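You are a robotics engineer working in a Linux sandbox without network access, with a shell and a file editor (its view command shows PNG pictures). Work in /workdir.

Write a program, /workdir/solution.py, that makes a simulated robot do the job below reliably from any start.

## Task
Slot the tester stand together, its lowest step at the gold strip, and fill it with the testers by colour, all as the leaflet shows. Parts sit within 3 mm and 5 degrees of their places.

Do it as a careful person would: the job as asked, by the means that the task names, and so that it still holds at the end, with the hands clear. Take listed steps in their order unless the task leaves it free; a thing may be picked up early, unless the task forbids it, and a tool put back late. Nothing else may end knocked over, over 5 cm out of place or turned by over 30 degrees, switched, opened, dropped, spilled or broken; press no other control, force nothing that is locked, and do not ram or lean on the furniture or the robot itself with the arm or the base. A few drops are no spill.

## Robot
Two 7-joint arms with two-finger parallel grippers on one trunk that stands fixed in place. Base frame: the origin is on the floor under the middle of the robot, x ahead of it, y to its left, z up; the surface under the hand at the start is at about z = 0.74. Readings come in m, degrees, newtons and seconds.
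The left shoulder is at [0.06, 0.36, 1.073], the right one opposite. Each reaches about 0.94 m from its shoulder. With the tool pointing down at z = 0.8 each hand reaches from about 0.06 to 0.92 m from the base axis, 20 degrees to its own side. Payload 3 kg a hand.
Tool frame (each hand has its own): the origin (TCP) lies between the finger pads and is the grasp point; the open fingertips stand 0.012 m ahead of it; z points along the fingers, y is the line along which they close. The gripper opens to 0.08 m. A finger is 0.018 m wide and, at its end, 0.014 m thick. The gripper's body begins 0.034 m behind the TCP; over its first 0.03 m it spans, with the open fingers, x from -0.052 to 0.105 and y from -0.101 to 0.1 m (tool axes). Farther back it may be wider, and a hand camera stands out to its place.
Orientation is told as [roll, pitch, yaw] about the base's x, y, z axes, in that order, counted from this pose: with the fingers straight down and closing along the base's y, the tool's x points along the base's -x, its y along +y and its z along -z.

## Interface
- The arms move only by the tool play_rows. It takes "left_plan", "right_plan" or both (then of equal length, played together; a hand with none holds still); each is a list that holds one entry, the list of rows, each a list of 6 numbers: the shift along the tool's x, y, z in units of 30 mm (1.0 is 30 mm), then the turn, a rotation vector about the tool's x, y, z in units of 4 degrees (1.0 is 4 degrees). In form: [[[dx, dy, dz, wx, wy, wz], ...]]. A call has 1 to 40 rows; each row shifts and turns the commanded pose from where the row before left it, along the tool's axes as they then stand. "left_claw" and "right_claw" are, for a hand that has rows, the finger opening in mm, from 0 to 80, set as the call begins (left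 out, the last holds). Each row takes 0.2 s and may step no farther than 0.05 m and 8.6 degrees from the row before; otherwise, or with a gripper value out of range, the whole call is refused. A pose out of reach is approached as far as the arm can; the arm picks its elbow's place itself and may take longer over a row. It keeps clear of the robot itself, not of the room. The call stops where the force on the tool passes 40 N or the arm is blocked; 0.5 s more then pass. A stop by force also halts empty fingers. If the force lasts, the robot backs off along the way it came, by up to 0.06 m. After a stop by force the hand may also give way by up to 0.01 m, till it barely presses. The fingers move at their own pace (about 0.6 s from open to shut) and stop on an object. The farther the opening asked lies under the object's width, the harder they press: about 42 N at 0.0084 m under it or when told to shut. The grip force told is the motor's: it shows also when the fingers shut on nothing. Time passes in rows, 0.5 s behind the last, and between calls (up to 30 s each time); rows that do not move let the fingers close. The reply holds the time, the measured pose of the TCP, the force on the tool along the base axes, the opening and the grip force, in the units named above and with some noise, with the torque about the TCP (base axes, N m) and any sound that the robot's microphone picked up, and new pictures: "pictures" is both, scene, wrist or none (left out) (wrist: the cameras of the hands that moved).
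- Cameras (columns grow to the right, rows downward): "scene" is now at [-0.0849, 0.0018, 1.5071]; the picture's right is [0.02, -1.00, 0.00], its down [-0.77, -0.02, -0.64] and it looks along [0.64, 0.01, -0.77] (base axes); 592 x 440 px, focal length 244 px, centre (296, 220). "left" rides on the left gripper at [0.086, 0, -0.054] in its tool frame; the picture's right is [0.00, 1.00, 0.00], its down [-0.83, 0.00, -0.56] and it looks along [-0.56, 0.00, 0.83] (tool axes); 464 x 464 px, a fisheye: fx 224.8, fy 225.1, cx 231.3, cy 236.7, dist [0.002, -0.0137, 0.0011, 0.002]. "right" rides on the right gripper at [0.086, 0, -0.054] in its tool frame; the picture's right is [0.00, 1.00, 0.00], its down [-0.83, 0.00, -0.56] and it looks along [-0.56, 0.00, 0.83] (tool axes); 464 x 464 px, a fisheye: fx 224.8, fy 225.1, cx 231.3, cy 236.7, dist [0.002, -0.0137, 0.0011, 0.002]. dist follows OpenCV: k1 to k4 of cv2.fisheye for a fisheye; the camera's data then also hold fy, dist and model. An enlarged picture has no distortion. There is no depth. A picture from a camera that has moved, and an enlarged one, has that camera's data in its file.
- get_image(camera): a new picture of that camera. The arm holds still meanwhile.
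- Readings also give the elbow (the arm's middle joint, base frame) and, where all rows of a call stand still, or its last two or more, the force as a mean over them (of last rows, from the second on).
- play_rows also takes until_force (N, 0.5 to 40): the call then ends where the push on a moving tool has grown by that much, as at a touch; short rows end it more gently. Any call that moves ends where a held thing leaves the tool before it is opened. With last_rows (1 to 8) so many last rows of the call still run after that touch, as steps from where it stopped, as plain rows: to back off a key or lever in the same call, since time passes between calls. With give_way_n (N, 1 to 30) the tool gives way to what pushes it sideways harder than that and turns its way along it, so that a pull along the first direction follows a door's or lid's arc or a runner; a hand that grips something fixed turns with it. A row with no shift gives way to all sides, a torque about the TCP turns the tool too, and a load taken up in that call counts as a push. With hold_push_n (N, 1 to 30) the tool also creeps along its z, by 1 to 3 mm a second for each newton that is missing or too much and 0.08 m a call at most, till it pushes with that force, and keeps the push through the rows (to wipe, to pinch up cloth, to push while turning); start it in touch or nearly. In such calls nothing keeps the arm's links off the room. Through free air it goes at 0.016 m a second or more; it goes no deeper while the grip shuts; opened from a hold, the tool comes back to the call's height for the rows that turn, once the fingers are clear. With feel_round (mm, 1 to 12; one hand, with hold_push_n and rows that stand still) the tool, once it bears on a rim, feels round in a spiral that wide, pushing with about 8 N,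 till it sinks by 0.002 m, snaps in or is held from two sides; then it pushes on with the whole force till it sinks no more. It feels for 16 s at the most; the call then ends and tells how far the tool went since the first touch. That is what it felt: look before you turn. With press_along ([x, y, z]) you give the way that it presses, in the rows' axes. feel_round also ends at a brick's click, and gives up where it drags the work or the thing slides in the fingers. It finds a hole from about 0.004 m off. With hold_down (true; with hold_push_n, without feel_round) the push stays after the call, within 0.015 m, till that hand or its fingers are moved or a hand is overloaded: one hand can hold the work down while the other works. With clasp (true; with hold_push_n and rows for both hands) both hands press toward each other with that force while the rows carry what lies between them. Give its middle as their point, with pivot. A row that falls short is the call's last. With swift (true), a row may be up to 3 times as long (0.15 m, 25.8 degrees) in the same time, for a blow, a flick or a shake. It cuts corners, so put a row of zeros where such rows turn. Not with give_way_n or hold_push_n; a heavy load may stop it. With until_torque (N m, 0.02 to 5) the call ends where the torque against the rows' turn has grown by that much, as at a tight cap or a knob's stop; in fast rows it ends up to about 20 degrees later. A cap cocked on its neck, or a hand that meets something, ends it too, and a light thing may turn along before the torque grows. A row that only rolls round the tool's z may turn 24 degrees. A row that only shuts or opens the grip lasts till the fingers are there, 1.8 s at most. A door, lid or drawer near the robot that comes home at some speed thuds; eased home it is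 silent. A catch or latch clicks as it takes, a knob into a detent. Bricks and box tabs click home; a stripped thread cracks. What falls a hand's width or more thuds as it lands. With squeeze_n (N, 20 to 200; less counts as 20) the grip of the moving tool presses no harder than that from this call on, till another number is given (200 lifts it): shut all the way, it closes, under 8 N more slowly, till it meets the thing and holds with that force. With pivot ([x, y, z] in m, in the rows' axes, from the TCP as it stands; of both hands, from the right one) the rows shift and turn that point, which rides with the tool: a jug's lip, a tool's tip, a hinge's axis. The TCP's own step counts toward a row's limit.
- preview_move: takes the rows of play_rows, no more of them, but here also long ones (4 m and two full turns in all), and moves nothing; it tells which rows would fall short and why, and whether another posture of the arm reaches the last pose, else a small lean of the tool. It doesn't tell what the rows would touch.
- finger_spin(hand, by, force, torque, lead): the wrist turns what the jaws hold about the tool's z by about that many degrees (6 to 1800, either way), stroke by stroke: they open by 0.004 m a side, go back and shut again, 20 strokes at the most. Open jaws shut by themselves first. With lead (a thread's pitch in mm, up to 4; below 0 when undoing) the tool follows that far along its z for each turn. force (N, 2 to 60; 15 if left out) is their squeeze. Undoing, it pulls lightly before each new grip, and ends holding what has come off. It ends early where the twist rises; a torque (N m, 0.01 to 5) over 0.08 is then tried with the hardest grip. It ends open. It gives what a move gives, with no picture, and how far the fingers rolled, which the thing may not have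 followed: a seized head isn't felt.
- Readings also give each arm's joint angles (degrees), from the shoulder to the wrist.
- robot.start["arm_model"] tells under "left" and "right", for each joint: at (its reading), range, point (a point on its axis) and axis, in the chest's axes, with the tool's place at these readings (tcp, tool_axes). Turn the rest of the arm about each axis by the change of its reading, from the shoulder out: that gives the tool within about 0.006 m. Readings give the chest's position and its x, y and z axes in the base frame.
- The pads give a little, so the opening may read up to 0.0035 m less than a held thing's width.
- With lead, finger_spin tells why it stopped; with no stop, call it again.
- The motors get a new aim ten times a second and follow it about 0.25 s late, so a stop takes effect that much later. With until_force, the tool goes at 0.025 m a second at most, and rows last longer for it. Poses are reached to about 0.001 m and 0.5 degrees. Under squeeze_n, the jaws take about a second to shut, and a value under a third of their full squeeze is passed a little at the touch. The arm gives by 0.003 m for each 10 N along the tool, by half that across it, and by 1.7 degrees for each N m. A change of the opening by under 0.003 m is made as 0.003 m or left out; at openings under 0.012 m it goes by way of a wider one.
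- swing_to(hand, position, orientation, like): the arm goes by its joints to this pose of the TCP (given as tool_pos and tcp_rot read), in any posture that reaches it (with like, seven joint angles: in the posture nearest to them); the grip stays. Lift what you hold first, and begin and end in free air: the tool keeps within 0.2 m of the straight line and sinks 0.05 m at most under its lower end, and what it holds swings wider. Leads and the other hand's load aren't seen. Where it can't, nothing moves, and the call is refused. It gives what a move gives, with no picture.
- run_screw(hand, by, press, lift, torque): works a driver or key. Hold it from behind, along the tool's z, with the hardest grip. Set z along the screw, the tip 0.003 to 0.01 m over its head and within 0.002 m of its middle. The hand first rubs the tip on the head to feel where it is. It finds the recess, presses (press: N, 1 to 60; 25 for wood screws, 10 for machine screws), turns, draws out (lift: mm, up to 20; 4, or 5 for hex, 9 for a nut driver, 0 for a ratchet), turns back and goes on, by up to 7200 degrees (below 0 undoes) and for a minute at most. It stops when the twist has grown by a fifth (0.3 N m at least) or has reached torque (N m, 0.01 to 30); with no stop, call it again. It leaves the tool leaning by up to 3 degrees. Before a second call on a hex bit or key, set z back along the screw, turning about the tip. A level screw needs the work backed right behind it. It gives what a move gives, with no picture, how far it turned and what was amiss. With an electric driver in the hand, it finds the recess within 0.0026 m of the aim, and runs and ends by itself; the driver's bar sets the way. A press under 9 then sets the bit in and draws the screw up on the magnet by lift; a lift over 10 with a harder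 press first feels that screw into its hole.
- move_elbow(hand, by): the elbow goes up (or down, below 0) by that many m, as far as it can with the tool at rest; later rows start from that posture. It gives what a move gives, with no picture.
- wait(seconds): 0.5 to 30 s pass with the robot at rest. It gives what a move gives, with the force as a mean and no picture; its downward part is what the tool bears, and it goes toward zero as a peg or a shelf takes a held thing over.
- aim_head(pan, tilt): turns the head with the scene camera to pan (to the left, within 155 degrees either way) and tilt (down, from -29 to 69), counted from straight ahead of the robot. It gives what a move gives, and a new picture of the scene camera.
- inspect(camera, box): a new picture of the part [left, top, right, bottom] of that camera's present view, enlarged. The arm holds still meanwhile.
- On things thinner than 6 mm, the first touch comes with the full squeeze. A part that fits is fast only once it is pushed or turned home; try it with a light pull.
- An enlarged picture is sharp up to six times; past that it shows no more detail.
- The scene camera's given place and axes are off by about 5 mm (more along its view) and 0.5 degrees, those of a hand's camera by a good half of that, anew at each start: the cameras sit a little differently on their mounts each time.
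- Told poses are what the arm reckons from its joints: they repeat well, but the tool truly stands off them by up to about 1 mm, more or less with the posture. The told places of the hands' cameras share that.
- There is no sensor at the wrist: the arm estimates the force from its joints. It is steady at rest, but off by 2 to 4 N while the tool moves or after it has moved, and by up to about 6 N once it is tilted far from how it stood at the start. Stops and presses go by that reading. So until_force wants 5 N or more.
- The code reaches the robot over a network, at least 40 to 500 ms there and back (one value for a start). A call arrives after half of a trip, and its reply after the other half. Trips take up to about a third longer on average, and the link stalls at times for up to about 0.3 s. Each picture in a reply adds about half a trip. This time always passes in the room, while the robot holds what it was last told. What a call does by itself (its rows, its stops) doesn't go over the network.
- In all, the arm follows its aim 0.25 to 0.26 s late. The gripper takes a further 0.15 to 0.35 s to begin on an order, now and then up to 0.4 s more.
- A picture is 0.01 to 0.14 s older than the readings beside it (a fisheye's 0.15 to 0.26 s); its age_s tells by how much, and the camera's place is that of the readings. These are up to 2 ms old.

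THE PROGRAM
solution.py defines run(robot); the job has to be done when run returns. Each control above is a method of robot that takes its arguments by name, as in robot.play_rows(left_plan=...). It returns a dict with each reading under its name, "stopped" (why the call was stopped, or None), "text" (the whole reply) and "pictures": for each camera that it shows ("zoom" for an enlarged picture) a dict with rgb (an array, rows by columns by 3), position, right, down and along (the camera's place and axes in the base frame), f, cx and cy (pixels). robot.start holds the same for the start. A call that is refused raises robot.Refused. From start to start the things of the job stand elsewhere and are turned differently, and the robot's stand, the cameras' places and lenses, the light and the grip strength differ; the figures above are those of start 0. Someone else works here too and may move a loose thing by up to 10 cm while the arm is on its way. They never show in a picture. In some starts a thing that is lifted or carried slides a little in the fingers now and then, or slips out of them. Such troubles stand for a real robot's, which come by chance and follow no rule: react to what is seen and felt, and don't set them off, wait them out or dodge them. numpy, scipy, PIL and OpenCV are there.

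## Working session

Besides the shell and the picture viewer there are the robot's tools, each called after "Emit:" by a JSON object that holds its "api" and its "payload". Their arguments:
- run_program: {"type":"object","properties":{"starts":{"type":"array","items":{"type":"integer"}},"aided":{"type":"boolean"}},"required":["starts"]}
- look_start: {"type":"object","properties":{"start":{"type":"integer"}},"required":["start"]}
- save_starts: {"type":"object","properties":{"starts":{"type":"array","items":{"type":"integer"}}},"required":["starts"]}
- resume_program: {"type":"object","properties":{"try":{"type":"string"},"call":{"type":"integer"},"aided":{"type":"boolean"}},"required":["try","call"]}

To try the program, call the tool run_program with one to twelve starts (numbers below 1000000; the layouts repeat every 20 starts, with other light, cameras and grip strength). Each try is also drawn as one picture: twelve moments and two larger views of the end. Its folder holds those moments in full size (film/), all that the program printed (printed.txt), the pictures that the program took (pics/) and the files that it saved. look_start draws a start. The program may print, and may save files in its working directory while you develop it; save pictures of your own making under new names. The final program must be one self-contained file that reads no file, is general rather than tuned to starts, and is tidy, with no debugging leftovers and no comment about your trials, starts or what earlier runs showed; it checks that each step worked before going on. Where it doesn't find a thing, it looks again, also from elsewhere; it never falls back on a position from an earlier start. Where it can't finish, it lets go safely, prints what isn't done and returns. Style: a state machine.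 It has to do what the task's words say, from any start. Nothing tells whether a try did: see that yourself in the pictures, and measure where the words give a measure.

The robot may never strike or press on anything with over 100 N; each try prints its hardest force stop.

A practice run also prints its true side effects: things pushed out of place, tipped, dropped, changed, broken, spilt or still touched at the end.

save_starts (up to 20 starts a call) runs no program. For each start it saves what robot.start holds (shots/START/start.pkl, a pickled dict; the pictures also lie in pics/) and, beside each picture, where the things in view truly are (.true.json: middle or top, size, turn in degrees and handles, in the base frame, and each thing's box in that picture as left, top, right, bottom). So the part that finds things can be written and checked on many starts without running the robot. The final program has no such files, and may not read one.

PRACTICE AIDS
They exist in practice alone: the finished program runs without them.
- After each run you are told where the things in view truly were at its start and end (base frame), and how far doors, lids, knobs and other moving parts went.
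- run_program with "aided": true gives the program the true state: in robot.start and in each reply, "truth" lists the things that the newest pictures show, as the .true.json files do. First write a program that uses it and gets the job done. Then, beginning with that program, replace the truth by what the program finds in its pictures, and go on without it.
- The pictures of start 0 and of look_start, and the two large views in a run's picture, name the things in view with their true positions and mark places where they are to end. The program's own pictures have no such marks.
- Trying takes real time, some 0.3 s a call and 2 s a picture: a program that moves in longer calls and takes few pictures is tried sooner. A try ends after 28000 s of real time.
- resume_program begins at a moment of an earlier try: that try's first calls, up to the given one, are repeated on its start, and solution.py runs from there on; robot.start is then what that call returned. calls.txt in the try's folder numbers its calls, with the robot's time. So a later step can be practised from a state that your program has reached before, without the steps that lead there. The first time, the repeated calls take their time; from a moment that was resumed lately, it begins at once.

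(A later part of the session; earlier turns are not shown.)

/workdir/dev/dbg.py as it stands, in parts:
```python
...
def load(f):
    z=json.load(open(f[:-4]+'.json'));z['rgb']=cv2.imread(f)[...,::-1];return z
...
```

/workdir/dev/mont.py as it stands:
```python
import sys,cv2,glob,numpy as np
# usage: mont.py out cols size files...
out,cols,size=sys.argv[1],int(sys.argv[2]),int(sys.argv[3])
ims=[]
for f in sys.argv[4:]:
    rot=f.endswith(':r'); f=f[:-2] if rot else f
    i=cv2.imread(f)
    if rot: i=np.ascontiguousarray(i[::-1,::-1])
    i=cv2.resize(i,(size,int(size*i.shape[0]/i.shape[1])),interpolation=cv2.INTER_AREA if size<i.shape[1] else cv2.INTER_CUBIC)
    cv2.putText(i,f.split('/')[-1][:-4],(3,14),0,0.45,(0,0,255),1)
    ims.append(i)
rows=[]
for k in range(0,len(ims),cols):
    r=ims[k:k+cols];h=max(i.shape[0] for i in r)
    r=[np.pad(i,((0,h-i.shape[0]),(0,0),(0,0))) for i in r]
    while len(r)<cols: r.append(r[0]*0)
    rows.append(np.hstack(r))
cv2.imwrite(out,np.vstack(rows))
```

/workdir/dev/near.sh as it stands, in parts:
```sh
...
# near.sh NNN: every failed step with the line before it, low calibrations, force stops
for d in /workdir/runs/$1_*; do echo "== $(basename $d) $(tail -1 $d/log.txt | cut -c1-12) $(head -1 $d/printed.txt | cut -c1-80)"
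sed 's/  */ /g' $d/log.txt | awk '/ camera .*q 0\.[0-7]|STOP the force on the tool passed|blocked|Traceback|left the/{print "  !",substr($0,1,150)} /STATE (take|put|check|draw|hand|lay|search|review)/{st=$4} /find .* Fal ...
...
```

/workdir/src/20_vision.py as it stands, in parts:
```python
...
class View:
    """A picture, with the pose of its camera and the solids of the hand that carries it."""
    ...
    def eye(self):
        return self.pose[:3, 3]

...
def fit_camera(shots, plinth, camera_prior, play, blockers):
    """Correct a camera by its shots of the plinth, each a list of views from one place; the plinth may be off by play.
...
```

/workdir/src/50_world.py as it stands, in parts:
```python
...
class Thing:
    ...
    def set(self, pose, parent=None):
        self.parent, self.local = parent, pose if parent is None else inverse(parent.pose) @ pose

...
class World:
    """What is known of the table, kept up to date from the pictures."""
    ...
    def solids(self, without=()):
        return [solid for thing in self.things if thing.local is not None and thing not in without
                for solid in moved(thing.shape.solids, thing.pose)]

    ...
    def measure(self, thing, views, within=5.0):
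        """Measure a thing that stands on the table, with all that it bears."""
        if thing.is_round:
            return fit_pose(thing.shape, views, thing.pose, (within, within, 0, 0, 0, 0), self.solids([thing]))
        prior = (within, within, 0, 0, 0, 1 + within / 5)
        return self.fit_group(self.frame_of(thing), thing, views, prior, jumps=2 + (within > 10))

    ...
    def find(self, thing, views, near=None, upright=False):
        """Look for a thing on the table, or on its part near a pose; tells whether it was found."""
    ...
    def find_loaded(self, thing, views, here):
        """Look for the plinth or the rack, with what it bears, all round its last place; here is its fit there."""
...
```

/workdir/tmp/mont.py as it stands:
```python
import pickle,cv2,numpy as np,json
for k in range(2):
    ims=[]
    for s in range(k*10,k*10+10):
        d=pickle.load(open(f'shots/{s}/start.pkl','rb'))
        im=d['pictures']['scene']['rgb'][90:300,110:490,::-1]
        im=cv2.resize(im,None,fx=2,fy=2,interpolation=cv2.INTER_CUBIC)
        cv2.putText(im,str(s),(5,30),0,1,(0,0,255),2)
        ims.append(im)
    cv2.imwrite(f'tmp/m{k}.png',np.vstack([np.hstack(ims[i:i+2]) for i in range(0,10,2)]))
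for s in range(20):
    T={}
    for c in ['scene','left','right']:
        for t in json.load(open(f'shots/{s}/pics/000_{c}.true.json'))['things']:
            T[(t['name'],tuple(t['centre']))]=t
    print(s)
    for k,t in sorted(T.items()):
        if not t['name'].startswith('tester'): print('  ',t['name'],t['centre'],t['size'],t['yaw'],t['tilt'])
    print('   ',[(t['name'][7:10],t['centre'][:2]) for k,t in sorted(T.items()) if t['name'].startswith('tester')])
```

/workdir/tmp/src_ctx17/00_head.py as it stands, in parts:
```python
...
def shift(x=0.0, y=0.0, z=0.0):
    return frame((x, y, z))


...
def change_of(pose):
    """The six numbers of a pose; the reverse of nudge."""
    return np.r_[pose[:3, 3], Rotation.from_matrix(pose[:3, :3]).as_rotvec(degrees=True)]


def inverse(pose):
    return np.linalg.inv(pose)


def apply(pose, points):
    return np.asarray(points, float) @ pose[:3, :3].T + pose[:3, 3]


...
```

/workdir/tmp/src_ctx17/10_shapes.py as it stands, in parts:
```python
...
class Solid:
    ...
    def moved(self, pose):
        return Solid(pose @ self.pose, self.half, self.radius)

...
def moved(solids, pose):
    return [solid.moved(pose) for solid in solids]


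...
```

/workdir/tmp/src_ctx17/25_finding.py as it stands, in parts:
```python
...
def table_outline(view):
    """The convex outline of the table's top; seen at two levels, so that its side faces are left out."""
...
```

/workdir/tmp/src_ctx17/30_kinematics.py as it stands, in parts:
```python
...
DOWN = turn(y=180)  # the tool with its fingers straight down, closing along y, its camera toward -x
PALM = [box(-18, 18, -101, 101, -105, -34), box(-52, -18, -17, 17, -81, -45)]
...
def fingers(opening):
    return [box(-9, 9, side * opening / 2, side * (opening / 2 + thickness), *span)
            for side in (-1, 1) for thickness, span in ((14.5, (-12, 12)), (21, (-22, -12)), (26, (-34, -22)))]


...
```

```bash
cd /workdir; cat dev/dbg.py; cat dev/build.sh; ls runs/058_start393/pics | grep png | tr '\n' ' '; sed -n 195,225p runs/058_start393/calls.txt; ls runs/058_start393
```

```text
import sys,glob,json,pickle
exec(''.join(open(f).read() for f in sorted(glob.glob('/workdir/src/*.py'))))
def load(f):
    z=json.load(open(f[:-4]+'.json'));z['rgb']=cv2.imread(f)[...,::-1];return z
def overlay(view,items,scale=2,blockers=(),im=None):
    if im is None: im=cv2.resize((view.rgb[...,::-1]*255).astype(np.uint8),None,fx=scale,fy=scale,interpolation=cv2.INTER_CUBIC)
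    for shape,pose,col in items:
        P,_=shape.edges(apply(inverse(pose),view.eye)); P=apply(pose,P)
        ok=np.ones(len(P),bool)
        for s in list(blockers)+view.hand: ok&=~s.hides(view.eye,P+unit(view.eye-P),-0.2)
        for u in (view.pixels(P[ok])+0.5)*scale-0.5:
            if 0<=u[0]<im.shape[1]-1 and 0<=u[1]<im.shape[0]-1: im[int(u[1]+.5),int(u[0]+.5)]=col
    return im
def tpose(t,dz):
    return shift(*(np.array(t['centre'])*1000+[0,0,dz]))@turn(z=t['yaw'])
def truth(s):
    T=json.load(open(f'/workdir/shots/{s%20}/pics/000_scene.true.json'))['things']
    N=['plinth','cheek1','cheek2','brace','sign','white','yellow','green','pshelf','brown','red','orange','blue','bshelf','pink','purple']
    dz={'plinth':13,'cheek1':-60.5,'cheek2':-60.5,'brace':-20,'sign':-55,'pshelf':-6,'bshelf':-6}
    out={n:tpose(t,dz.get(n,0)) for n,t in zip(N,T)}
    for n in out:
        if n not in dz: out[n][2,3]=740
    return out
#!/bin/bash
# usage: build.sh [extra dev files...]
cd /workdir; cat src/*.py "$@" > solution.py; python3 -c "import ast;ast.parse(open('solution.py').read())" && wc -l solution.py
000_left.png 000_right.png 000_scene.png 004_scene.png 005_zoom.png 006_zoom.png 010_left.png 013_left.png 015_left.png 022_right.png 025_right.png 027_right.png 032_left.png 043_left.png 047_right.png 056_right.png 057_left.png 058_zoom.png 062_right.png 063_left.png 064_zoom.png 068_right.png 069_left.png 070_zoom.png 072_right.png 074_left.png 075_zoom.png 078_right.png 087_right.png 088_left.png 089_zoom.png 092_right.png 093_left.png 095_zoom.png 098_right.png 099_left.png 100_zoom.png 103_right.png 104_left.png 105_zoom.png 108_right.png 117_right.png 118_scene.png 119_zoom.png 121_left.png 132_right.png 140_right.png 141_scene.png 142_zoom.png 145_right.png 146_scene.png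 147_zoom.png 150_right.png 151_scene.png 152_zoom.png 155_right.png 156_scene.png 157_zoom.png 160_right.png 161_scene.png 162_zoom.png 165_right.png 166_scene.png 167_zoom.png 169_right.png 170_scene.png 171_zoom.png 175_left.png 176_scene.png 177_zoom.png 179_right.png 189_left.png 197_left.png 200_left.png 203_left.png 205_left.png 209_left.png 217_left.png 220_left.png 223_left.png 225_left.png 229_left.png 241_left.png 243_left.png 246_scene.png 247_zoom.png 248_scene.png 249_zoom.png 250_zoom.png 253_right.png 195 338.1 s play_rows
196 339.8 s play_rows
197 341.2 s play_rows
198 344.8 s swing_to
199 346.1 s play_rows
200 348.2 s play_rows
201 350.3 s play_rows
202 351.5 s play_rows
203 352.7 s play_rows
204 354.5 s play_rows
205 357.4 s swing_to
206 359.0 s wait
207 360.0 s play_rows
208 360.8 s play_rows
209 366.2 s swing_to
210 367.2 s play_rows
211 370.7 s swing_to
212 371.7 s play_rows
213 374.0 s swing_to
214 376.2 s swing_to
215 377.3 s aim_head
216 377.5 s inspect
217 386.5 s aim_head
218 386.6 s inspect
219 386.8 s inspect
220 419.3 s swing_to
221 420.3 s play_rows
222 421.8 s play_rows
223 424.3 s play_rows
224 425.6 s play_rows
225 426.8 s play_rows
calls.txt
film
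film.png
pics
printed.txt
solution.py
```

```bash
cd /workdir; P=runs/058_start393/pics; python3 dev/mont.py tmp/m393.png 3 600 $P/229_left.png $P/241_left.png $P/243_left.png $P/247_zoom.png $P/249_zoom.png $P/250_zoom.png; sed -n 225,240p runs/058_start393/calls.txt
```

```text
225 426.8 s play_rows
226 427.7 s play_rows
227 430.3 s swing_to
```

View /workdir/tmp/m393.png

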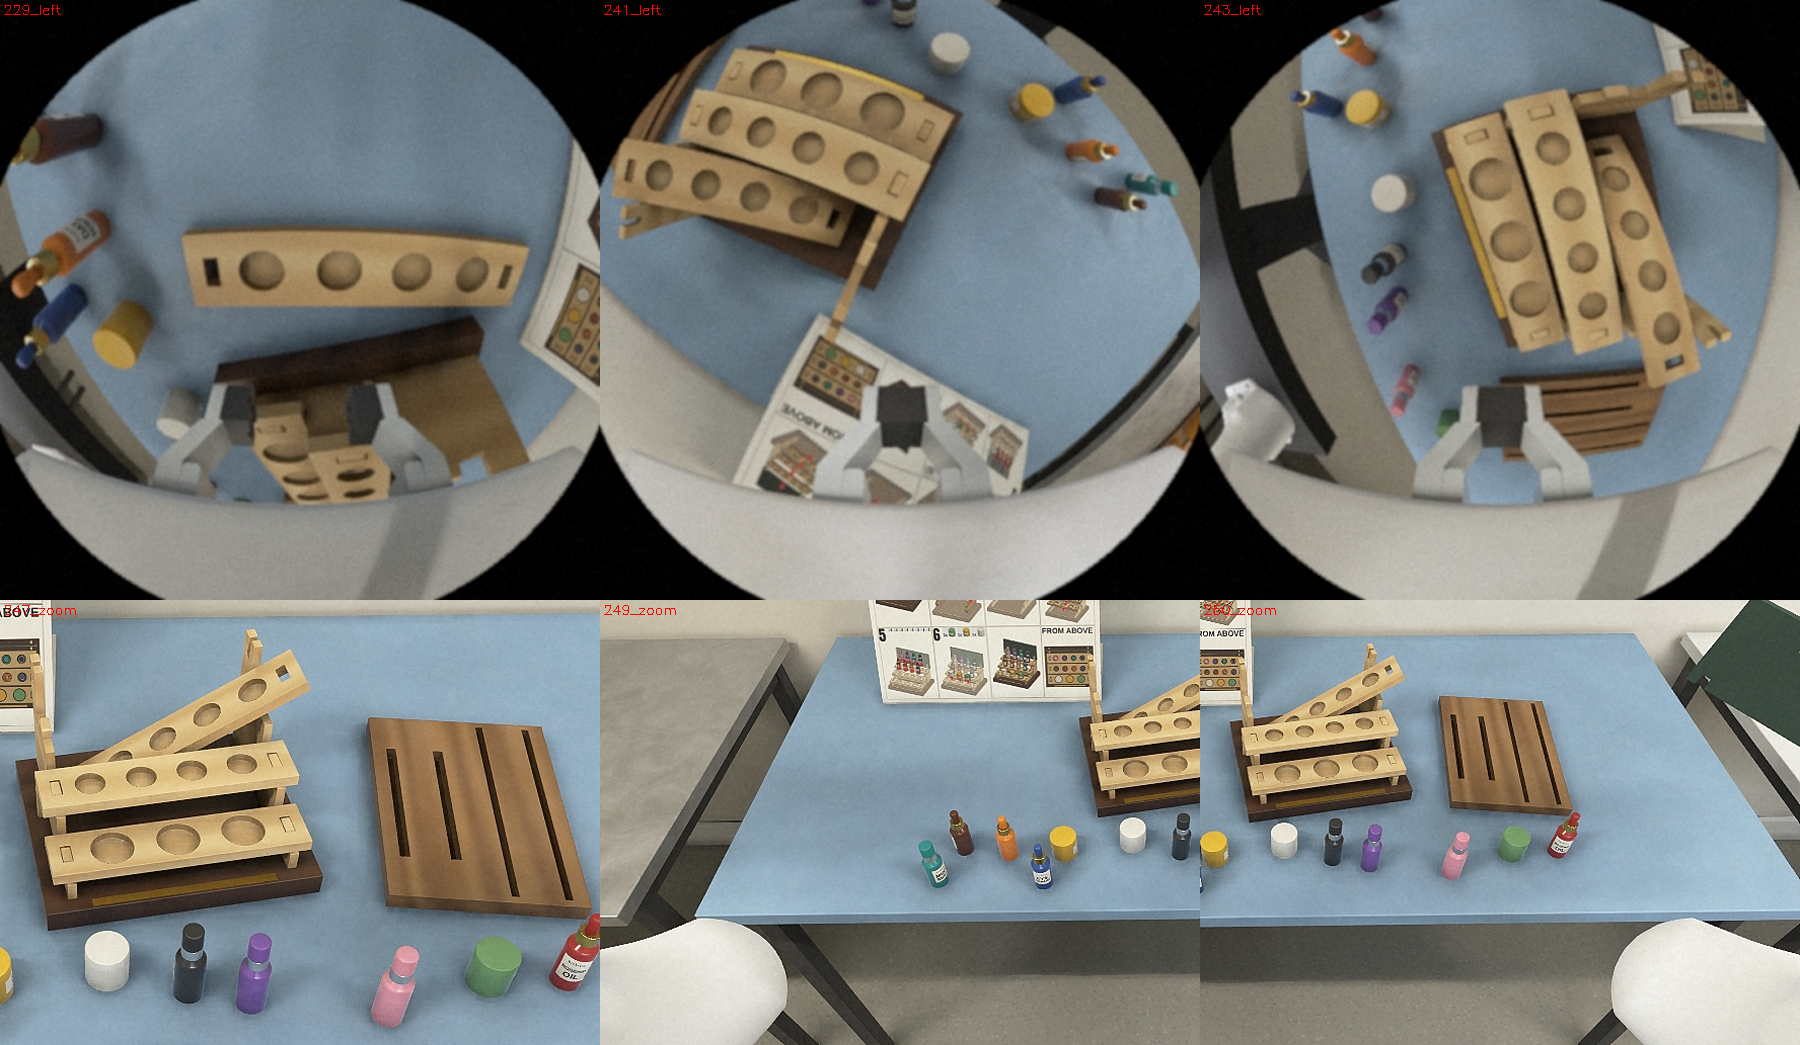

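```bash
cd /workdir; grep -H "DROPPED" runs/*/log.txt | grep -E "cheek|brace|shelf|sign" | sed 's/runs\///; s/\/log.txt//' | cut -c1-150; cat dev/drop.py dev/drop2.py dev/drop3.py dev/topple.py dev/flat.py
```

```text
034_start158:267.3 #162    DROPPED top shelf True [658.5  52.6 850.1   0.2  -0.1 -90.6]
035_start202:174.9 #102    DROPPED cross brace True [ 579.5 -247.5  762.4  -89.2  -15.8   15. ]
035_start206:232.8 #128    DROPPED cross brace True [ 613.3 -358.2  760.6   -0.1   -0.5 -172.7]
035_start208:217.4 #112    DROPPED cross brace True [ 636.8 -470.8  753.5   42.8  -97.4 -109.1]
035_start215:184.1 #103    DROPPED cross brace True [ 455.3 -389.5  762.5   26.6  112.6  110.6]
036_start201:261.9 #145    DROPPED cross brace True [ 725.7 -222.5  763.5   -3.8  124.6 -125.7]
036_start207:250.0 #145    DROPPED cross brace True [ 801.5 -266.7  760.5    0.3   -0.6 -179.1]
036_start208:211.1 #112    DROPPED cross brace True [ 588.1 -310.   762.8    3.6  124.4  126.4]
036_start215:179.2 #103    DROPPED cross brace True [ 456.4 -387.6  761.7   25.9  113.5  110.7]
037_start201:387.1 #215    DROPPED pot shelf True [654.6 413.8 741.8   0.1  -0.3   1.2]
037_start201:430.0 #235    DROPPED pot shelf True [649.3 331.2 753.6  -1.5  -0.1  21.1]
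037_start201:504.3 #273    DROPPED middle shelf True [705.8 307.8 754.4  -2.2   0.2   8.6]
038_start202:213.6 #128    DROPPED pot shelf True [592.  254.3 751.9 -10.8   1.2  16.2]
038_start202:284.4 #166    DROPPED middle shelf True [557.9 318.4 741.1  -0.1  -0.2  24.7]
038_start202:357.0 #205    DROPPED top shelf True [589.1 226.3 740.6  -0.8  -0.2  -0.7]
038_start204:236.4 #139    DROPPED pot shelf True [527.6 -23.  787.5   8.2   6.7 -67.9]
038_start204:305.1 #177    DROPPED middle shelf False 
038_start204:364.5 #207    DROPPED middle shelf False 
038_start204:426.0 #237    DROPPED middle shelf False 
038_start211:217.3 #131    DROPPED pot shelf True [580.8 315.2 746.5 -10.3  -0.1   3.6]
038_start211:284.8 #166    DROPPED middle shelf True [530.5 528.7 741.2  -0.1  -0.1   8.5]
038_start211:357.9 #204    DROPPED top shelf True [547.1 154.4 830.2  -0.1  -0.5  81.4]
038_start214:272.9 #139    DROPPED pot shelf True [548.7  19.9 765.8   0.1  -0.2 -60.5]
038_start214:386.8 #192    DROPPED middle shelf True [628.7 130.5 755.9 -17.5  -1.1 -12.2]
038_start214:473.2 #231    DROPPED top shelf False 
038_start214:547.7 #263    DROPPED top shelf False 
038_start214:624.7 #295    DROPPED top shelf False 
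038_start215:223.1 #129    DROPPED pot shelf True [493.  226.6 741.   -4.6  -0.2  -1. ]
038_start215:294.7 #167    DROPPED middle shelf True [541.1 135.3 748.8  17.4  -0.4  -1.2]
038_start215:394.5 #220    DROPPED top shelf True [508.6  73.7 741.    1.   -0.    1.3]
038_start218:205.0 #134    DROPPED pot shelf True [623.6 301.5 749.8 -10.4   1.   10.5]
038_start218:274.0 #172    DROPPED middle shelf True [536.3 264.8 756.5  -8.9   2.   52.1]
038_start218:302.6 #183    DROPPED middle shelf True [536.1 265.3 756.7  -6.7   2.9  52.2]
038_start218:338.0 #199    DROPPED middle shelf True [535.4 265.3 756.8  -7.    2.7  52.4]
038_start218:373.4 #215    DROPPED middle shelf True [535.1 265.3 756.7  -7.1   2.7  52.3]
038_start218:407.8 #231    DROPPED middle shelf True [534.5 265.2 756.8  -7.2   2.6  52.3]
038_start218:442.5 #247    DROPPED middle shelf True [534.1 265.3 756.8  -7.    2.7  52.5]
042_start310:135.9 #72    DROPPED left cheek True [ 598.9 -195.9  766.2  -85.     1.3   -0.6]
042_start321:200.8 #120    DROPPED header sign True [ 711.  -284.7  754.8    3.6    4.1   16.3]
042_start321:330.0 #199    DROPPED pot shelf True [611.8 138.9 802.5   9.6 -15.2  69.8]
043_start0: 81.8 #39    DROPPED left cheek True [ 638.2 -188.7  773.9   -0.1   -0.1   -2.6]
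043_start0:150.7 #84    DROPPED right cheek True [ 637.1 -234.   775.5   -0.2   -0.    -0. ]
043_start11:102.2 #43    DROPPED left cheek True [569.5 -91.2 772.1  -0.   -0.1  -1.3]
043_start11:176.9 #88    DROPPED right cheek True [ 575.3 -137.7  774.6   -0.1   -0.    -4.2]
043_start12: 86.0 #41    DROPPED left cheek True [ 727.2 -235.1  765.7  -84.2    1.4   -2.2]
043_start12:190.9 #101    DROPPED right cheek False 
043_start12:211.7 #108    DROPPED right cheek False 
043_start12:234.1 #116    DROPPED right cheek False 
043_start12:330.1 #152    DROPPED right cheek False 
043_start12:351.4 #159    DROPPED right cheek False 
043_start12:373.5 #167    DROPPED right cheek False 
043_start12:470.1 #203    DROPPED right cheek False 
043_start12:490.9 #210    DROPPED right cheek False 
043_start12:512.6 #218    DROPPED right cheek False 
043_start2: 91.5 #40    DROPPED left cheek True [ 591.6 -171.4  774.9   -0.3   -0.5    0.2]
043_start2:179.2 #87    DROPPED right cheek True [ 594.2 -240.2  774.9   -0.3   -0.3    3.3]
043_start3:110.5 #44    DROPPED left cheek False 
043_start3:131.3 #51    DROPPED left cheek False 
043_start3:154.7 #59    DROPPED left cheek True [ 584.2 -184.9  761.    -0.4   -0.4   -0. ]
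043_start4: 82.3 #40    DROPPED left cheek False 
043_start4:101.5 #47    DROPPED left cheek False 
043_start4:121.5 #55    DROPPED left cheek False 
043_start4:215.2 #91    DROPPED left cheek False 
043_start4:234.9 #98    DROPPED left cheek False 
043_start4:255.0 #106    DROPPED left cheek False 
043_start4:348.2 #142    DROPPED left cheek False 
043_start4:367.7 #149    DROPPED left cheek False 
043_start4:387.8 #157    DROPPED left cheek False 
043_start5: 85.8 #41    DROPPED left cheek True [ 605.3 -193.5  774.2   -0.3   -0.1    2.9]
043_start5:166.5 #88    DROPPED right cheek True [ 618.3 -246.3  765.   -86.8   -3.2    3.1]
043_start8: 82.8 #40    DROPPED left cheek True [ 606.4 -218.   774.2   -0.    -0.2   -3.8]
043_start8:149.2 #85    DROPPED right cheek True [ 591.6 -279.4  757.9    0.5    1.2   -1.9]
044_start12: 85.7 #41    DROPPED left cheek True [ 727.5 -252.   774.2   -0.    -0.    -3.4]
044_start12:160.7 #86    DROPPED right cheek True [ 722.3 -299.8  770.1   46.4    0.1   -3. ]
044_start14: 83.7 #40    DROPPED left cheek True [ 639.9 -236.7  774.4   30.1    3.6   14.2]
044_start15:103.8 #41    DROPPED left cheek True [ 504.2 -285.4  769.4   20.8   -2.9  -16.9]
044_start17: 80.3 #39    DROPPED left cheek True [ 610.1 -228.   774.5   -0.1    0.2   -4.6]
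044_start17:149.8 #84    DROPPED right cheek True [ 607.9 -295.8  772.3   45.7    1.2    3. ]
044_start18: 78.5 #39    DROPPED left cheek True [ 595.9 -167.4  774.    26.2    2.9   13.5]
044_start19: 92.5 #39    DROPPED left cheek True [ 668.4 -214.6  766.3  -98.    11.1   -8.8]
044_start3:109.8 #44    DROPPED left cheek True [ 580.8 -134.4  768.2   -0.3    4.5    0.1]
044_start3:229.5 #108    DROPPED right cheek True [ 593.1 -167.2  769.3  -71.3    0.1   -0.4]
044_start4: 81.7 #40    DROPPED left cheek True [ 633.3 -264.1  774.7   -0.1   -0.1    1.6]
044_start4:153.9 #85    DROPPED right cheek True [ 631.8 -332.6  772.6   47.5    2.1    5.4]
045_start12: 87.5 #41    DROPPED left cheek True [ 726.5 -252.3  774.2   -0.    -0.1   -3.5]
045_start12:166.1 #86    DROPPED right cheek True [ 721.5 -300.5  770.3   46.4    0.3   -2.3]
045_start14: 87.4 #40    DROPPED left cheek True [ 638.6 -219.7  766.9  -85.2   -8.     6.6]
045_start14:199.1 #101    DROPPED right cheek True [ 653.6 -276.8  765.3  -86.1   -5.3    5.2]
045_start14:271.9 #134    DROPPED right cheek False 
045_start14:297.7 #141    DROPPED right cheek True [ 750.9 -103.5  763.8  -82.7   47.   -38.5]
045_start15:106.2 #41    DROPPED left cheek True [ 517.6 -256.1  767.2  -85.4   15.9  -14.8]
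045_start15:241.1 #100    DROPPED right cheek True [ 498.4 -300.5  766.   -87.     7.1   -7.6]
045_start17: 80.7 #39    DROPPED left cheek True [ 610.4 -229.9  774.4   -0.1    0.2   -5.1]
045_start17:150.9 #84    DROPPED right cheek True [ 608.3 -297.8  772.    45.7    1.6    4.5]
045_start18: 80.4 #39    DROPPED left cheek True [ 596.8 -166.9  774.2   26.4    2.9   13.5]
045_start18:177.5 #98    DROPPED right cheek True [ 606.2 -190.6  765.2  -86.7   -6.5    6.2]
045_start2: 92.8 #40    DROPPED left cheek True [ 591.6 -171.5  774.    -0.2   -0.2   -0.2]
045_start2:188.8 #87    DROPPED right cheek True [ 595.3 -255.2  773.5   43.3    1.3    3.4]
045_start4: 83.0 #40    DROPPED left cheek True [ 629.6 -269.7  771.5   20.7    1.5   -1.1]
045_start4:181.2 #99    DROPPED right cheek True [ 632.7 -333.4  772.5   47.6    2.6    6.1]
045_start8: 82.1 #40    DROPPED left cheek True [ 605.1 -229.1  773.8   26.6    0.9    4.3]
045_start8:189.7 #99    DROPPED right cheek True [ 592.4 -279.6  757.3    0.3    0.5   -1.6]
046_start335:180.8 #100    DROPPED cross brace False 
046_start335:207.4 #109    DROPPED cross brace True [ 448.6 -418.5  765.6   16.   110.1  124.8]
046_start336:387.3 #221    DROPPED pot shelf True [617.6 317.9 741.3   0.3   0.    4.5]
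046_start336:423.0 #238    DROPPED pot shelf True [613.1 315.5 741.    0.7   0.    5. ]
047_start320:159.4 #76    DROPPED right cheek False 
047_start320:183.7 #83    DROPPED right cheek False 
047_start320:208.7 #91    DROPPED right cheek False 
047_start320:308.4 #127    DROPPED right cheek False 
047_start320:334.2 #134    DROPPED right cheek False 
047_start320:361.0 #142    DROPPED right cheek False 
047_start320:462.9 #178    DROPPED right cheek False 
047_start320:489.0 #185    DROPPED right cheek False 
047_start320:516.5 #193    DROPPED right cheek False 
047_start329:342.0 #192    DROPPED pot shelf True [697.4 412.3 741.3   0.   -0.1   1.8]
048_start320:160.9 #76    DROPPED right cheek True [ 646.  -182.2  770.5  -88.9  -15.5   15.2]
048_start320:289.2 #135    DROPPED header sign True [ 676.4 -341.6  767.8   -4.  -138.6  110.4]
050_start340:191.1 #89    DROPPED header sign True [ 677.  -342.4  749.7   -5.6   -2.1  179.4]
050_start348:324.4 #169    DROPPED middle shelf True [641.  165.4 757.4  -7.    2.   21.4]
050_start350:387.8 #220    DROPPED top shelf True [569.5 -14.6 850.1  -0.2   0.1 -87.3]
052_start0: 80.5 #39    DROPPED header sign True [ 640.3 -344.2  761.2   -0.3   -0.3   -2.5]
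052_start2: 89.9 #39    DROPPED header sign True [ 596.4 -330.   763.6   85.8    0.9    1.7]
052_start3:112.1 #44    DROPPED header sign True [ 580.3 -285.7  753.9   -4.5   -0.8 -179.7]
052_start4: 79.6 #39    DROPPED header sign True [ 628.6 -411.4  760.6   -0.4   -0.2    1.3]
052_start5: 81.1 #40    DROPPED header sign True [ 613.1 -378.1  762.4  -68.9   -2.     2.2]
052_start8: 79.7 #39    DROPPED header sign True [ 599.9 -375.9  765.    -2.4 -138.4  113.2]
053_start8:117.0 #62    DROPPED header sign True [ 605.2 -398.1  763.5  -69.3   -3.9    1.5]
055_start354:358.4 #186    DROPPED top shelf True [638.1 338.4 741.1  -0.4  -0.1   1.3]
055_start354:400.5 #202    DROPPED top shelf True [641.8 338.  740.8   0.2  -0.2   1.3]
055_start363:312.1 #165    DROPPED top shelf True [409.3 536.4 740.    2.2  -1.1 -56. ]
056_start364:162.0 #89    DROPPED header sign True [ 588.7 -415.5  754.7   -4.8    3.8   -1.2]
056_start367:292.6 #143    DROPPED cross brace True [ 781.7 -261.6  753.8    0.1    3.3   -3.9]
057_start381:322.9 #184    DROPPED pot shelf True [513.7 117.4 740.3  -0.4   0.2  85.9]

# DEV: let a board go while it is lifted
def dev_setup(J):
    seed=int(abs(J.left.pose[0,3]*100+J.right.pose[1,3]*1000+J.head_eye[0]*1e4))
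    rng=np.random.default_rng(seed); W=J.world
    target=W.brace
    height=float(rng.choice([35,60,100])); off=rng.normal(size=2)*15; take=J.take; done=[]
    def dropping():
        nxt=take()
        if J.plan.thing is target and target.parent is J.plan.arm and not done:
            done.append(1); arm=J.plan.arm; L('DROP',target.name,height); print('DROP',target.name,height)
            arm.glide(shift(*off,height)@arm.aim@turn(x=rng.normal()*6,z=rng.normal()*10))
            try: arm.glide(raised(arm.aim,120),opening=arm.gap+4)
            except Stopped: pass
            arm.aim=arm.pose; arm.set_fingers(0)
            raise Stopped('dev')
        return nxt
    J.take=dropping

# DEV: let each shelf go somewhere on its way to the seat
def dev_setup(J):
    seed=int(abs(J.left.pose[0,3]*100+J.right.pose[1,3]*1000+J.head_eye[0]*1e4))
    rng=np.random.default_rng(seed); W=J.world
    put=J.put; done=[]
    def dropping():
        p=J.plan; t=p.thing
        if t in W.shelves and t not in done:
            done.append(t); arm=p.arm; J.park(J.other(arm))
            goal=raised(W.plinth.pose@p.goal,t.depth+40)@inverse(t.local)
            start,swings=J.planner.route(arm,goal); arm.glide(start)
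            way=[start]+[q for poses,_ in swings for q in poses]
            share=float(rng.choice([0.1,0.2,0.3,0.45,0.6,0.8])); k=max(1,int(round(share*(len(way)-1))))
            L('DROP',t.name,share); print('DROP',t.name,share)
            arm.glide(*way[1:k+1])
            try: arm.glide(raised(arm.aim,40),opening=arm.gap+5)
            except Stopped: pass
            arm.aim=arm.pose; arm.set_fingers(0)
            raise Stopped('dev')
        return put()
    J.put=dropping

# DEV: let each cheek go while it is lifted; stop when both are seated
def dev_setup(J):
    seed=int(abs(J.left.pose[0,3]*100+J.right.pose[1,3]*1000+J.head_eye[0]*1e4))
    rng=np.random.default_rng(seed); W=J.world
    take=J.take; done=[]
    def dropping():
        nxt=take(); t=J.plan.thing
        if t in W.cheeks and t.parent is J.plan.arm and t not in done:
            height=float(rng.choice([15,40,80,120])); off=rng.normal(size=2)*6
            done.append(t); arm=J.plan.arm; L('DROP',t.name,height,off); print('DROP',t.name,height)
            arm.glide(shift(*off,height)@arm.aim@turn(x=rng.normal()*3,z=rng.normal()*3))
            try: arm.glide(raised(arm.aim,100),opening=arm.gap+4)
            except Stopped: pass
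            arm.aim=arm.pose; arm.set_fingers(0)
            raise Stopped('dev')
        return nxt
    J.take=dropping
_waiting=World.waiting
def waiting(self):
    w=_waiting(self)
    return w if (w and w[0].shape is CHEEK) else []
World.waiting=waiting

# DEV: topple about half of the testers at their first lift; let some droppers slide down to the bulb
def dev_setup(J):
    seed=int(abs(J.left.pose[0,3]*100+J.right.pose[1,3]*1000+J.head_eye[0]*1e4))
    rng=np.random.default_rng(seed); W=J.world
    take=J.take; grasp=J.grasp; done=[]; slid=[]
    def sliding(plan):
        ok=grasp(plan); t=plan.thing
        if ok and t.shape is DROPPER and not plan.grip.lying and t not in slid and not slid:
            slid.append(t); L('SLIDDEV',t.name); print('SLID',t.name); arm=plan.arm
            arm.set_fingers(24); arm.glide(raised(arm.aim,17)); arm.set_fingers(0); arm.glide(raised(arm.aim,0.1)); t.local=t.grasped
            glide=arm.glide
            def once(*p,**k):
                del arm.glide; return glide(raised(arm.aim,8),**k)
            arm.glide=once
        return ok
    J.grasp=sliding
    def dropping():
        nxt=take(); p=J.plan; t=p.thing
        if t.is_round and t.parent is p.arm and p.seating and t not in done:
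            done.append(t); arm=p.arm
            if rng.random()<0.45:
                solids=W.solids([t])
                for k in range(30):
                    a=rng.uniform(0,2*np.pi); ang=55 if t.shape is POT else 32
                    pose=shift(*(t.pose[:2,3]+rng.normal(size=2)*12),740+t.shape.radius*0.85+2)@turn(ang*np.cos(a),ang*np.sin(a))@turn(z=yaw_of(t.pose))
                    tool=pose@inverse(t.local); fall=pose[:3,3]+unit(pose[:3,2]*(1,1,0))*95
                    if J.planner.rate(arm,[tool],50,solids)[0]>0 and W.on_table([fall],15):
                        L('TOPPLE',t.name); print('TOPPLE',t.name)
                        arm.glide(raised(arm.aim,40),raised(tool,50),tool,step=20)
                        arm.set_fingers(p.grip.width+14); arm.glide(arm.aim@shift(z=-45),raised(arm.aim@shift(z=-45),60)); arm.set_fingers(0)
                        raise Stopped('dev')
        return nxt
    J.take=dropping
MOST_STEPS=200

# DEV: take the sign first and let it go over the rack; go on with the sign alone
def dev_setup(J):
    seed=int(abs(J.left.pose[0,3]*100+J.right.pose[1,3]*1000+J.head_eye[0]*1e4))
    rng=np.random.default_rng(seed); W=J.world
    take=J.take; done=[] if 'RESUME' not in globals() else [1]
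    def dropping():
        nxt=take(); t=J.plan.thing
        if t is W.sign and t.parent is J.plan.arm and not done:
            height=float(rng.choice([15,40,80])); off=rng.normal(size=2)*6
            done.append(t); arm=J.plan.arm; L('DROP',t.name,height,off); print('DROP',t.name,height)
            arm.glide(shift(*off,height)@arm.aim@turn(x=rng.normal()*3,z=rng.normal()*3))
            try: arm.glide(raised(arm.aim,100),opening=arm.gap+4)
            except Stopped: pass
            arm.aim=arm.pose; arm.set_fingers(0)
            raise Stopped('dev')
        return nxt
    J.take=dropping
    choose=J.choose
    def choosing():
        J.workplace=None
        W.note_losses()
        if done and (W.sign.local is not None) and (STOP_FOUND or W.sign.parent in J.arms and not W.sign.grip.lying):
            _save(J); L('END',change_of(W.sign.pose)); return J.report
        return choose()
    J.choose=choosing
    if 'RESUME' in globals(): J.survey=choosing
STOP_FOUND=True
World.waiting=lambda self:[self.sign]
Planner.workplace=lambda self:None
```

```bash
mkdir -p /workdir/tmp/fd && cd /workdir && cat > tmp/fd/cases.py <<'E'
exec(open('/workdir/tmp/st.py').read())
import re,os
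cases=[];seen=set()
for log in sorted(glob.glob('/workdir/runs/*/log.txt')):
    d=os.path.dirname(log); txt=open(log).read()
    for m in re.finditer(r'#(\d+)\s+DROPPED ([a-z ]*(?:cheek|brace|shelf|sign)) (True|False) ?(\[.*\])?',txt):
        n,name=int(m[1]),m[2]
        sts=sorted(int(f[-7:-4]) for f in glob.glob(d+'/st_*.pkl')); sts=[k for k in sts if k<=n][-2:]
        if not os.path.isdir(d+'/pics') or len(sts)<2: continue
        pics=sorted(glob.glob(d+'/pics/*.json')); pics=[p for p in pics if '.true' not in p]
        views=[];last=0
        for k in sts:
            st=pickle.load(open(f'{d}/st_{k:03d}.pkl','rb')); best=None
            for i,p in enumerate(pics):
                side=p.split('_')[-1][:-5]
                if side in('left','right') and int(os.path.basename(p)[:3])>=k and i>=last:
                    cam=apply(st['tools'][side][0],[86,0,-54]); z=json.load(open(p))
                    if np.linalg.norm(np.array(z['position'])*1000-cam)<3: best=(i,p[:-5]+'.png',side); break
            if best is None: break
            last=best[0]+1; views.append((best[1],st['corr'][best[2]],st['tools'][best[2]][:2]))
        if len(views)<2: print('nopics',d,n); continue
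        zoom=[p for p in pics[last:last+2] if p.endswith('zoom.json')]
        key=(d,name)
        cases.append(dict(run=os.path.basename(d),call=n,name=name,views=views,zoom=zoom[0][:-5]+'.png' if zoom else None,scene=st['scene'],things=st['things'],truth=st['truth'],
            old=None if m[3]=='False' else np.array(m[4].strip('[]').split(),float)))
print(len(cases),sum(c['zoom'] is not None for c in cases),sum(bool(c['truth']) for c in cases))
pickle.dump(cases,open('/workdir/tmp/fd/cases.pkl','wb'))
for c in cases:
    if c['truth']: print(c['run'],c['truth'] if not isinstance(c['truth'],list) else c['truth'][:3]); break
E
python3 tmp/fd/cases.py
```

```text
134 134 117
035_start202 [{'name': 'stand plinth', 'centre': [0.591, 0.016, 0.753], 'size': [0.27, 0.224, 0.026], 'yaw': -101.0, 'tilt': 0, 'foot_top_z': [0.74, 0.766]}, {'name': 'stepped cheek', 'centre': [0.617, 0.121, 0.826], 'size': [0.204, 0.009, 0.149], 'yaw': -11.0, 'tilt': 0, 'foot_top_z': [0.752, 0.901]}, {'name': 'stepped cheek', 'centre': [0.575, -0.091, 0.826], 'size': [0.204, 0.009, 0.149], 'yaw': -12.0, 'tilt': 0, 'foot_top_z': [0.752, 0.901]}]
```

```bash
cd /workdir && cat > tmp/fd/plain.py <<'E'
exec(open('/workdir/tmp/st.py').read())
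# the tool's pose from a wrist camera's told pose
z=load('/workdir/start0/pics/000_left.png'); MOUNT=inverse(shift(616,323.1,1085.3)@DOWN)@View(z).told
def wrist(f,corr=np.eye(4),gap=0):
    z=load(f); tool=View(z).told@inverse(MOUNT); return View(z,corr,moved(fingers(gap)+PALM,tool)),tool
def case(run,cal,looks,zoom,name,seated,held):
    d=f'/workdir/runs/{run}/pics/'; W=World()
    whole=View(load(d+'004_scene.png')); scene=[View(load(d+f'00{k}_zoom.png')) for k in(5,6)]
    W.table=table_outline(whole)
    for t in (W.plinth,W.rack,W.leaflet): W.find(t,scene)
    shots=[[wrist(d+f,gap=80)[0]] for f in cal]
    corr,fit=fit_camera(shots,W.plinth.pose,(4,4,4,.4,.4,.4),8,W.solids([W.plinth])); W.plinth.set(fit.pose); print(change_of(corr),fit.quality)
    sc,_=fit_camera([scene],W.plinth.pose,(5,5,12,.5,.5,.5),.3,W.solids([W.plinth]))
    for t in W.things[1:]: W.find(t,scene,upright=True)
    P={t.name:t for t in W.things}
    for n in seated: P[n].parent,P[n].local=W.plinth,P[n].seat
    for n in held+[name]: P[n].parent=P[n].local=None
    vs=[wrist(d+f,corr) for f in looks]; views=[v for v,_ in vs]+[View(load(d+zoom),sc)]
    for t in W.testers: t.local=None
    for b in (W.plinth,W.rack): print(W.find_loaded(b,views,W.measure(b,views)),change_of(b.pose))
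    for t in W.testers: W.find(t,views,upright=True)
    return dict(run=run,call=0,name=name,views=[(d+f,corr,(tool,0)) for f,(_,tool) in zip(looks,vs)],zoom=d+zoom,scene=sc,
        things=[(t.name,None if t.local is None else t.pose,getattr(t.parent,'name',None)) for t in W.things],truth=None,old=None)
cal=['010_left.png','013_left.png','015_left.png']
new=[case('058_start396',cal,['173_left.png','176_left.png'],'180_zoom.png','cross brace',['left cheek','right cheek'],['header sign']),
     case('058_start393',cal,['241_left.png','243_left.png'],'247_zoom.png','top shelf',['left cheek','right cheek','cross brace','pot shelf','middle shelf'],['header sign'])]
cases=[c for c in pickle.load(open('/workdir/tmp/fd/cases.pkl','rb')) if not c['run'].startswith('058')]
pickle.dump(cases+new,open('/workdir/tmp/fd/cases.pkl','wb'))
E
python3 tmp/fd/plain.py; cat src/30_kinematics.py | head -50
```

```text
[ 1.5  1.  -4.6 -0.2  0.1 -0.2] 0.9562268803945746
True [659.8  42.  766.    0.   -0.  179.9]
True [ 700.8 -196.7  760.     0.     0.    -2.2]
[-0.3  0.5 -4.2 -0.3  0.1  0.2] 0.9857761286332715
True [696.7 -75.  766.   -0.    0.  -80.5]
True [ 712.  -397.9  760.    -0.     0.    -6.2]

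# ---------------------------------------------------------------------------------------------------
# The hand and the arm as geometry
# ---------------------------------------------------------------------------------------------------

DOWN = turn(y=180)  # the tool with its fingers straight down, closing along y, its camera toward -x
PALM = [box(-18, 18, -101, 101, -105, -34), box(-52, -18, -17, 17, -81, -45)]
CAMERA_AND_WRIST = [box(75, 110, -13, 13, -81, -47), box(18, 85, -13, 13, -102, -72), cylinder(90, -150, -108),
                    cylinder(50, -260, -150)]


def fingers(opening):
    return [box(-9, 9, side * opening / 2, side * (opening / 2 + thickness), *span)
            for side in (-1, 1) for thickness, span in ((14.5, (-12, 12)), (21, (-22, -12)), (26, (-34, -22)))]


@cache
def hand_skin(opening):
    return np.concatenate([solid.skin(7) for solid in fingers(opening)]
                          + [solid.skin(12) for solid in PALM + CAMERA_AND_WRIST])


def tool_pose(position, yaw=0.0, lean=0.0):
    """The tool pointing down, turned by yaw, with the hand leaning toward its camera's side."""
    return shift(*position) @ turn(z=yaw) @ turn(y=-lean) @ DOWN


class Chain:
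    """An arm's joints; works on many postures at once."""
    LIMB_RADIUS = 58

    def __init__(self, model, chest):
        self.rest = np.array(model["at"], float)
        self.axes = unit(model["axis"]) @ chest[:3, :3].T
        self.points = apply(chest, np.array(model["point"]) * 1000)
        self.low, self.high = np.array(model["range"], float).T
        axes = Rotation.from_matrix(np.array(model["tool_axes"]).T).as_matrix()
        self.tool = chest @ frame(np.array(model["tcp"]) * 1000, axes)
        self.shoulder = self.points[0]
        self.upper_arm = cylinder(165, -90, 340).moved(frame(self.shoulder))  # with the room kept free round it

    def forward(self, joints):
        """The tool's poses, and each joint's axis and point."""
        pose = np.tile(np.eye(4), (len(joints), 1, 1))
        axes, points = [], []
        for axis, point, angle in zip(self.axes, self.points, np.radians(joints - self.rest).T):
            axes.append(pose[:, :3, :3] @ axis)
            points.append(pose[:, :3, :3] @ point + pose[:, :3, 3])
            step = np.tile(np.eye(4), (len(joints), 1, 1))
            step[:, :3, :3] = Rotation.from_rotvec(angle[:, None] * axis).as_matrix()
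```

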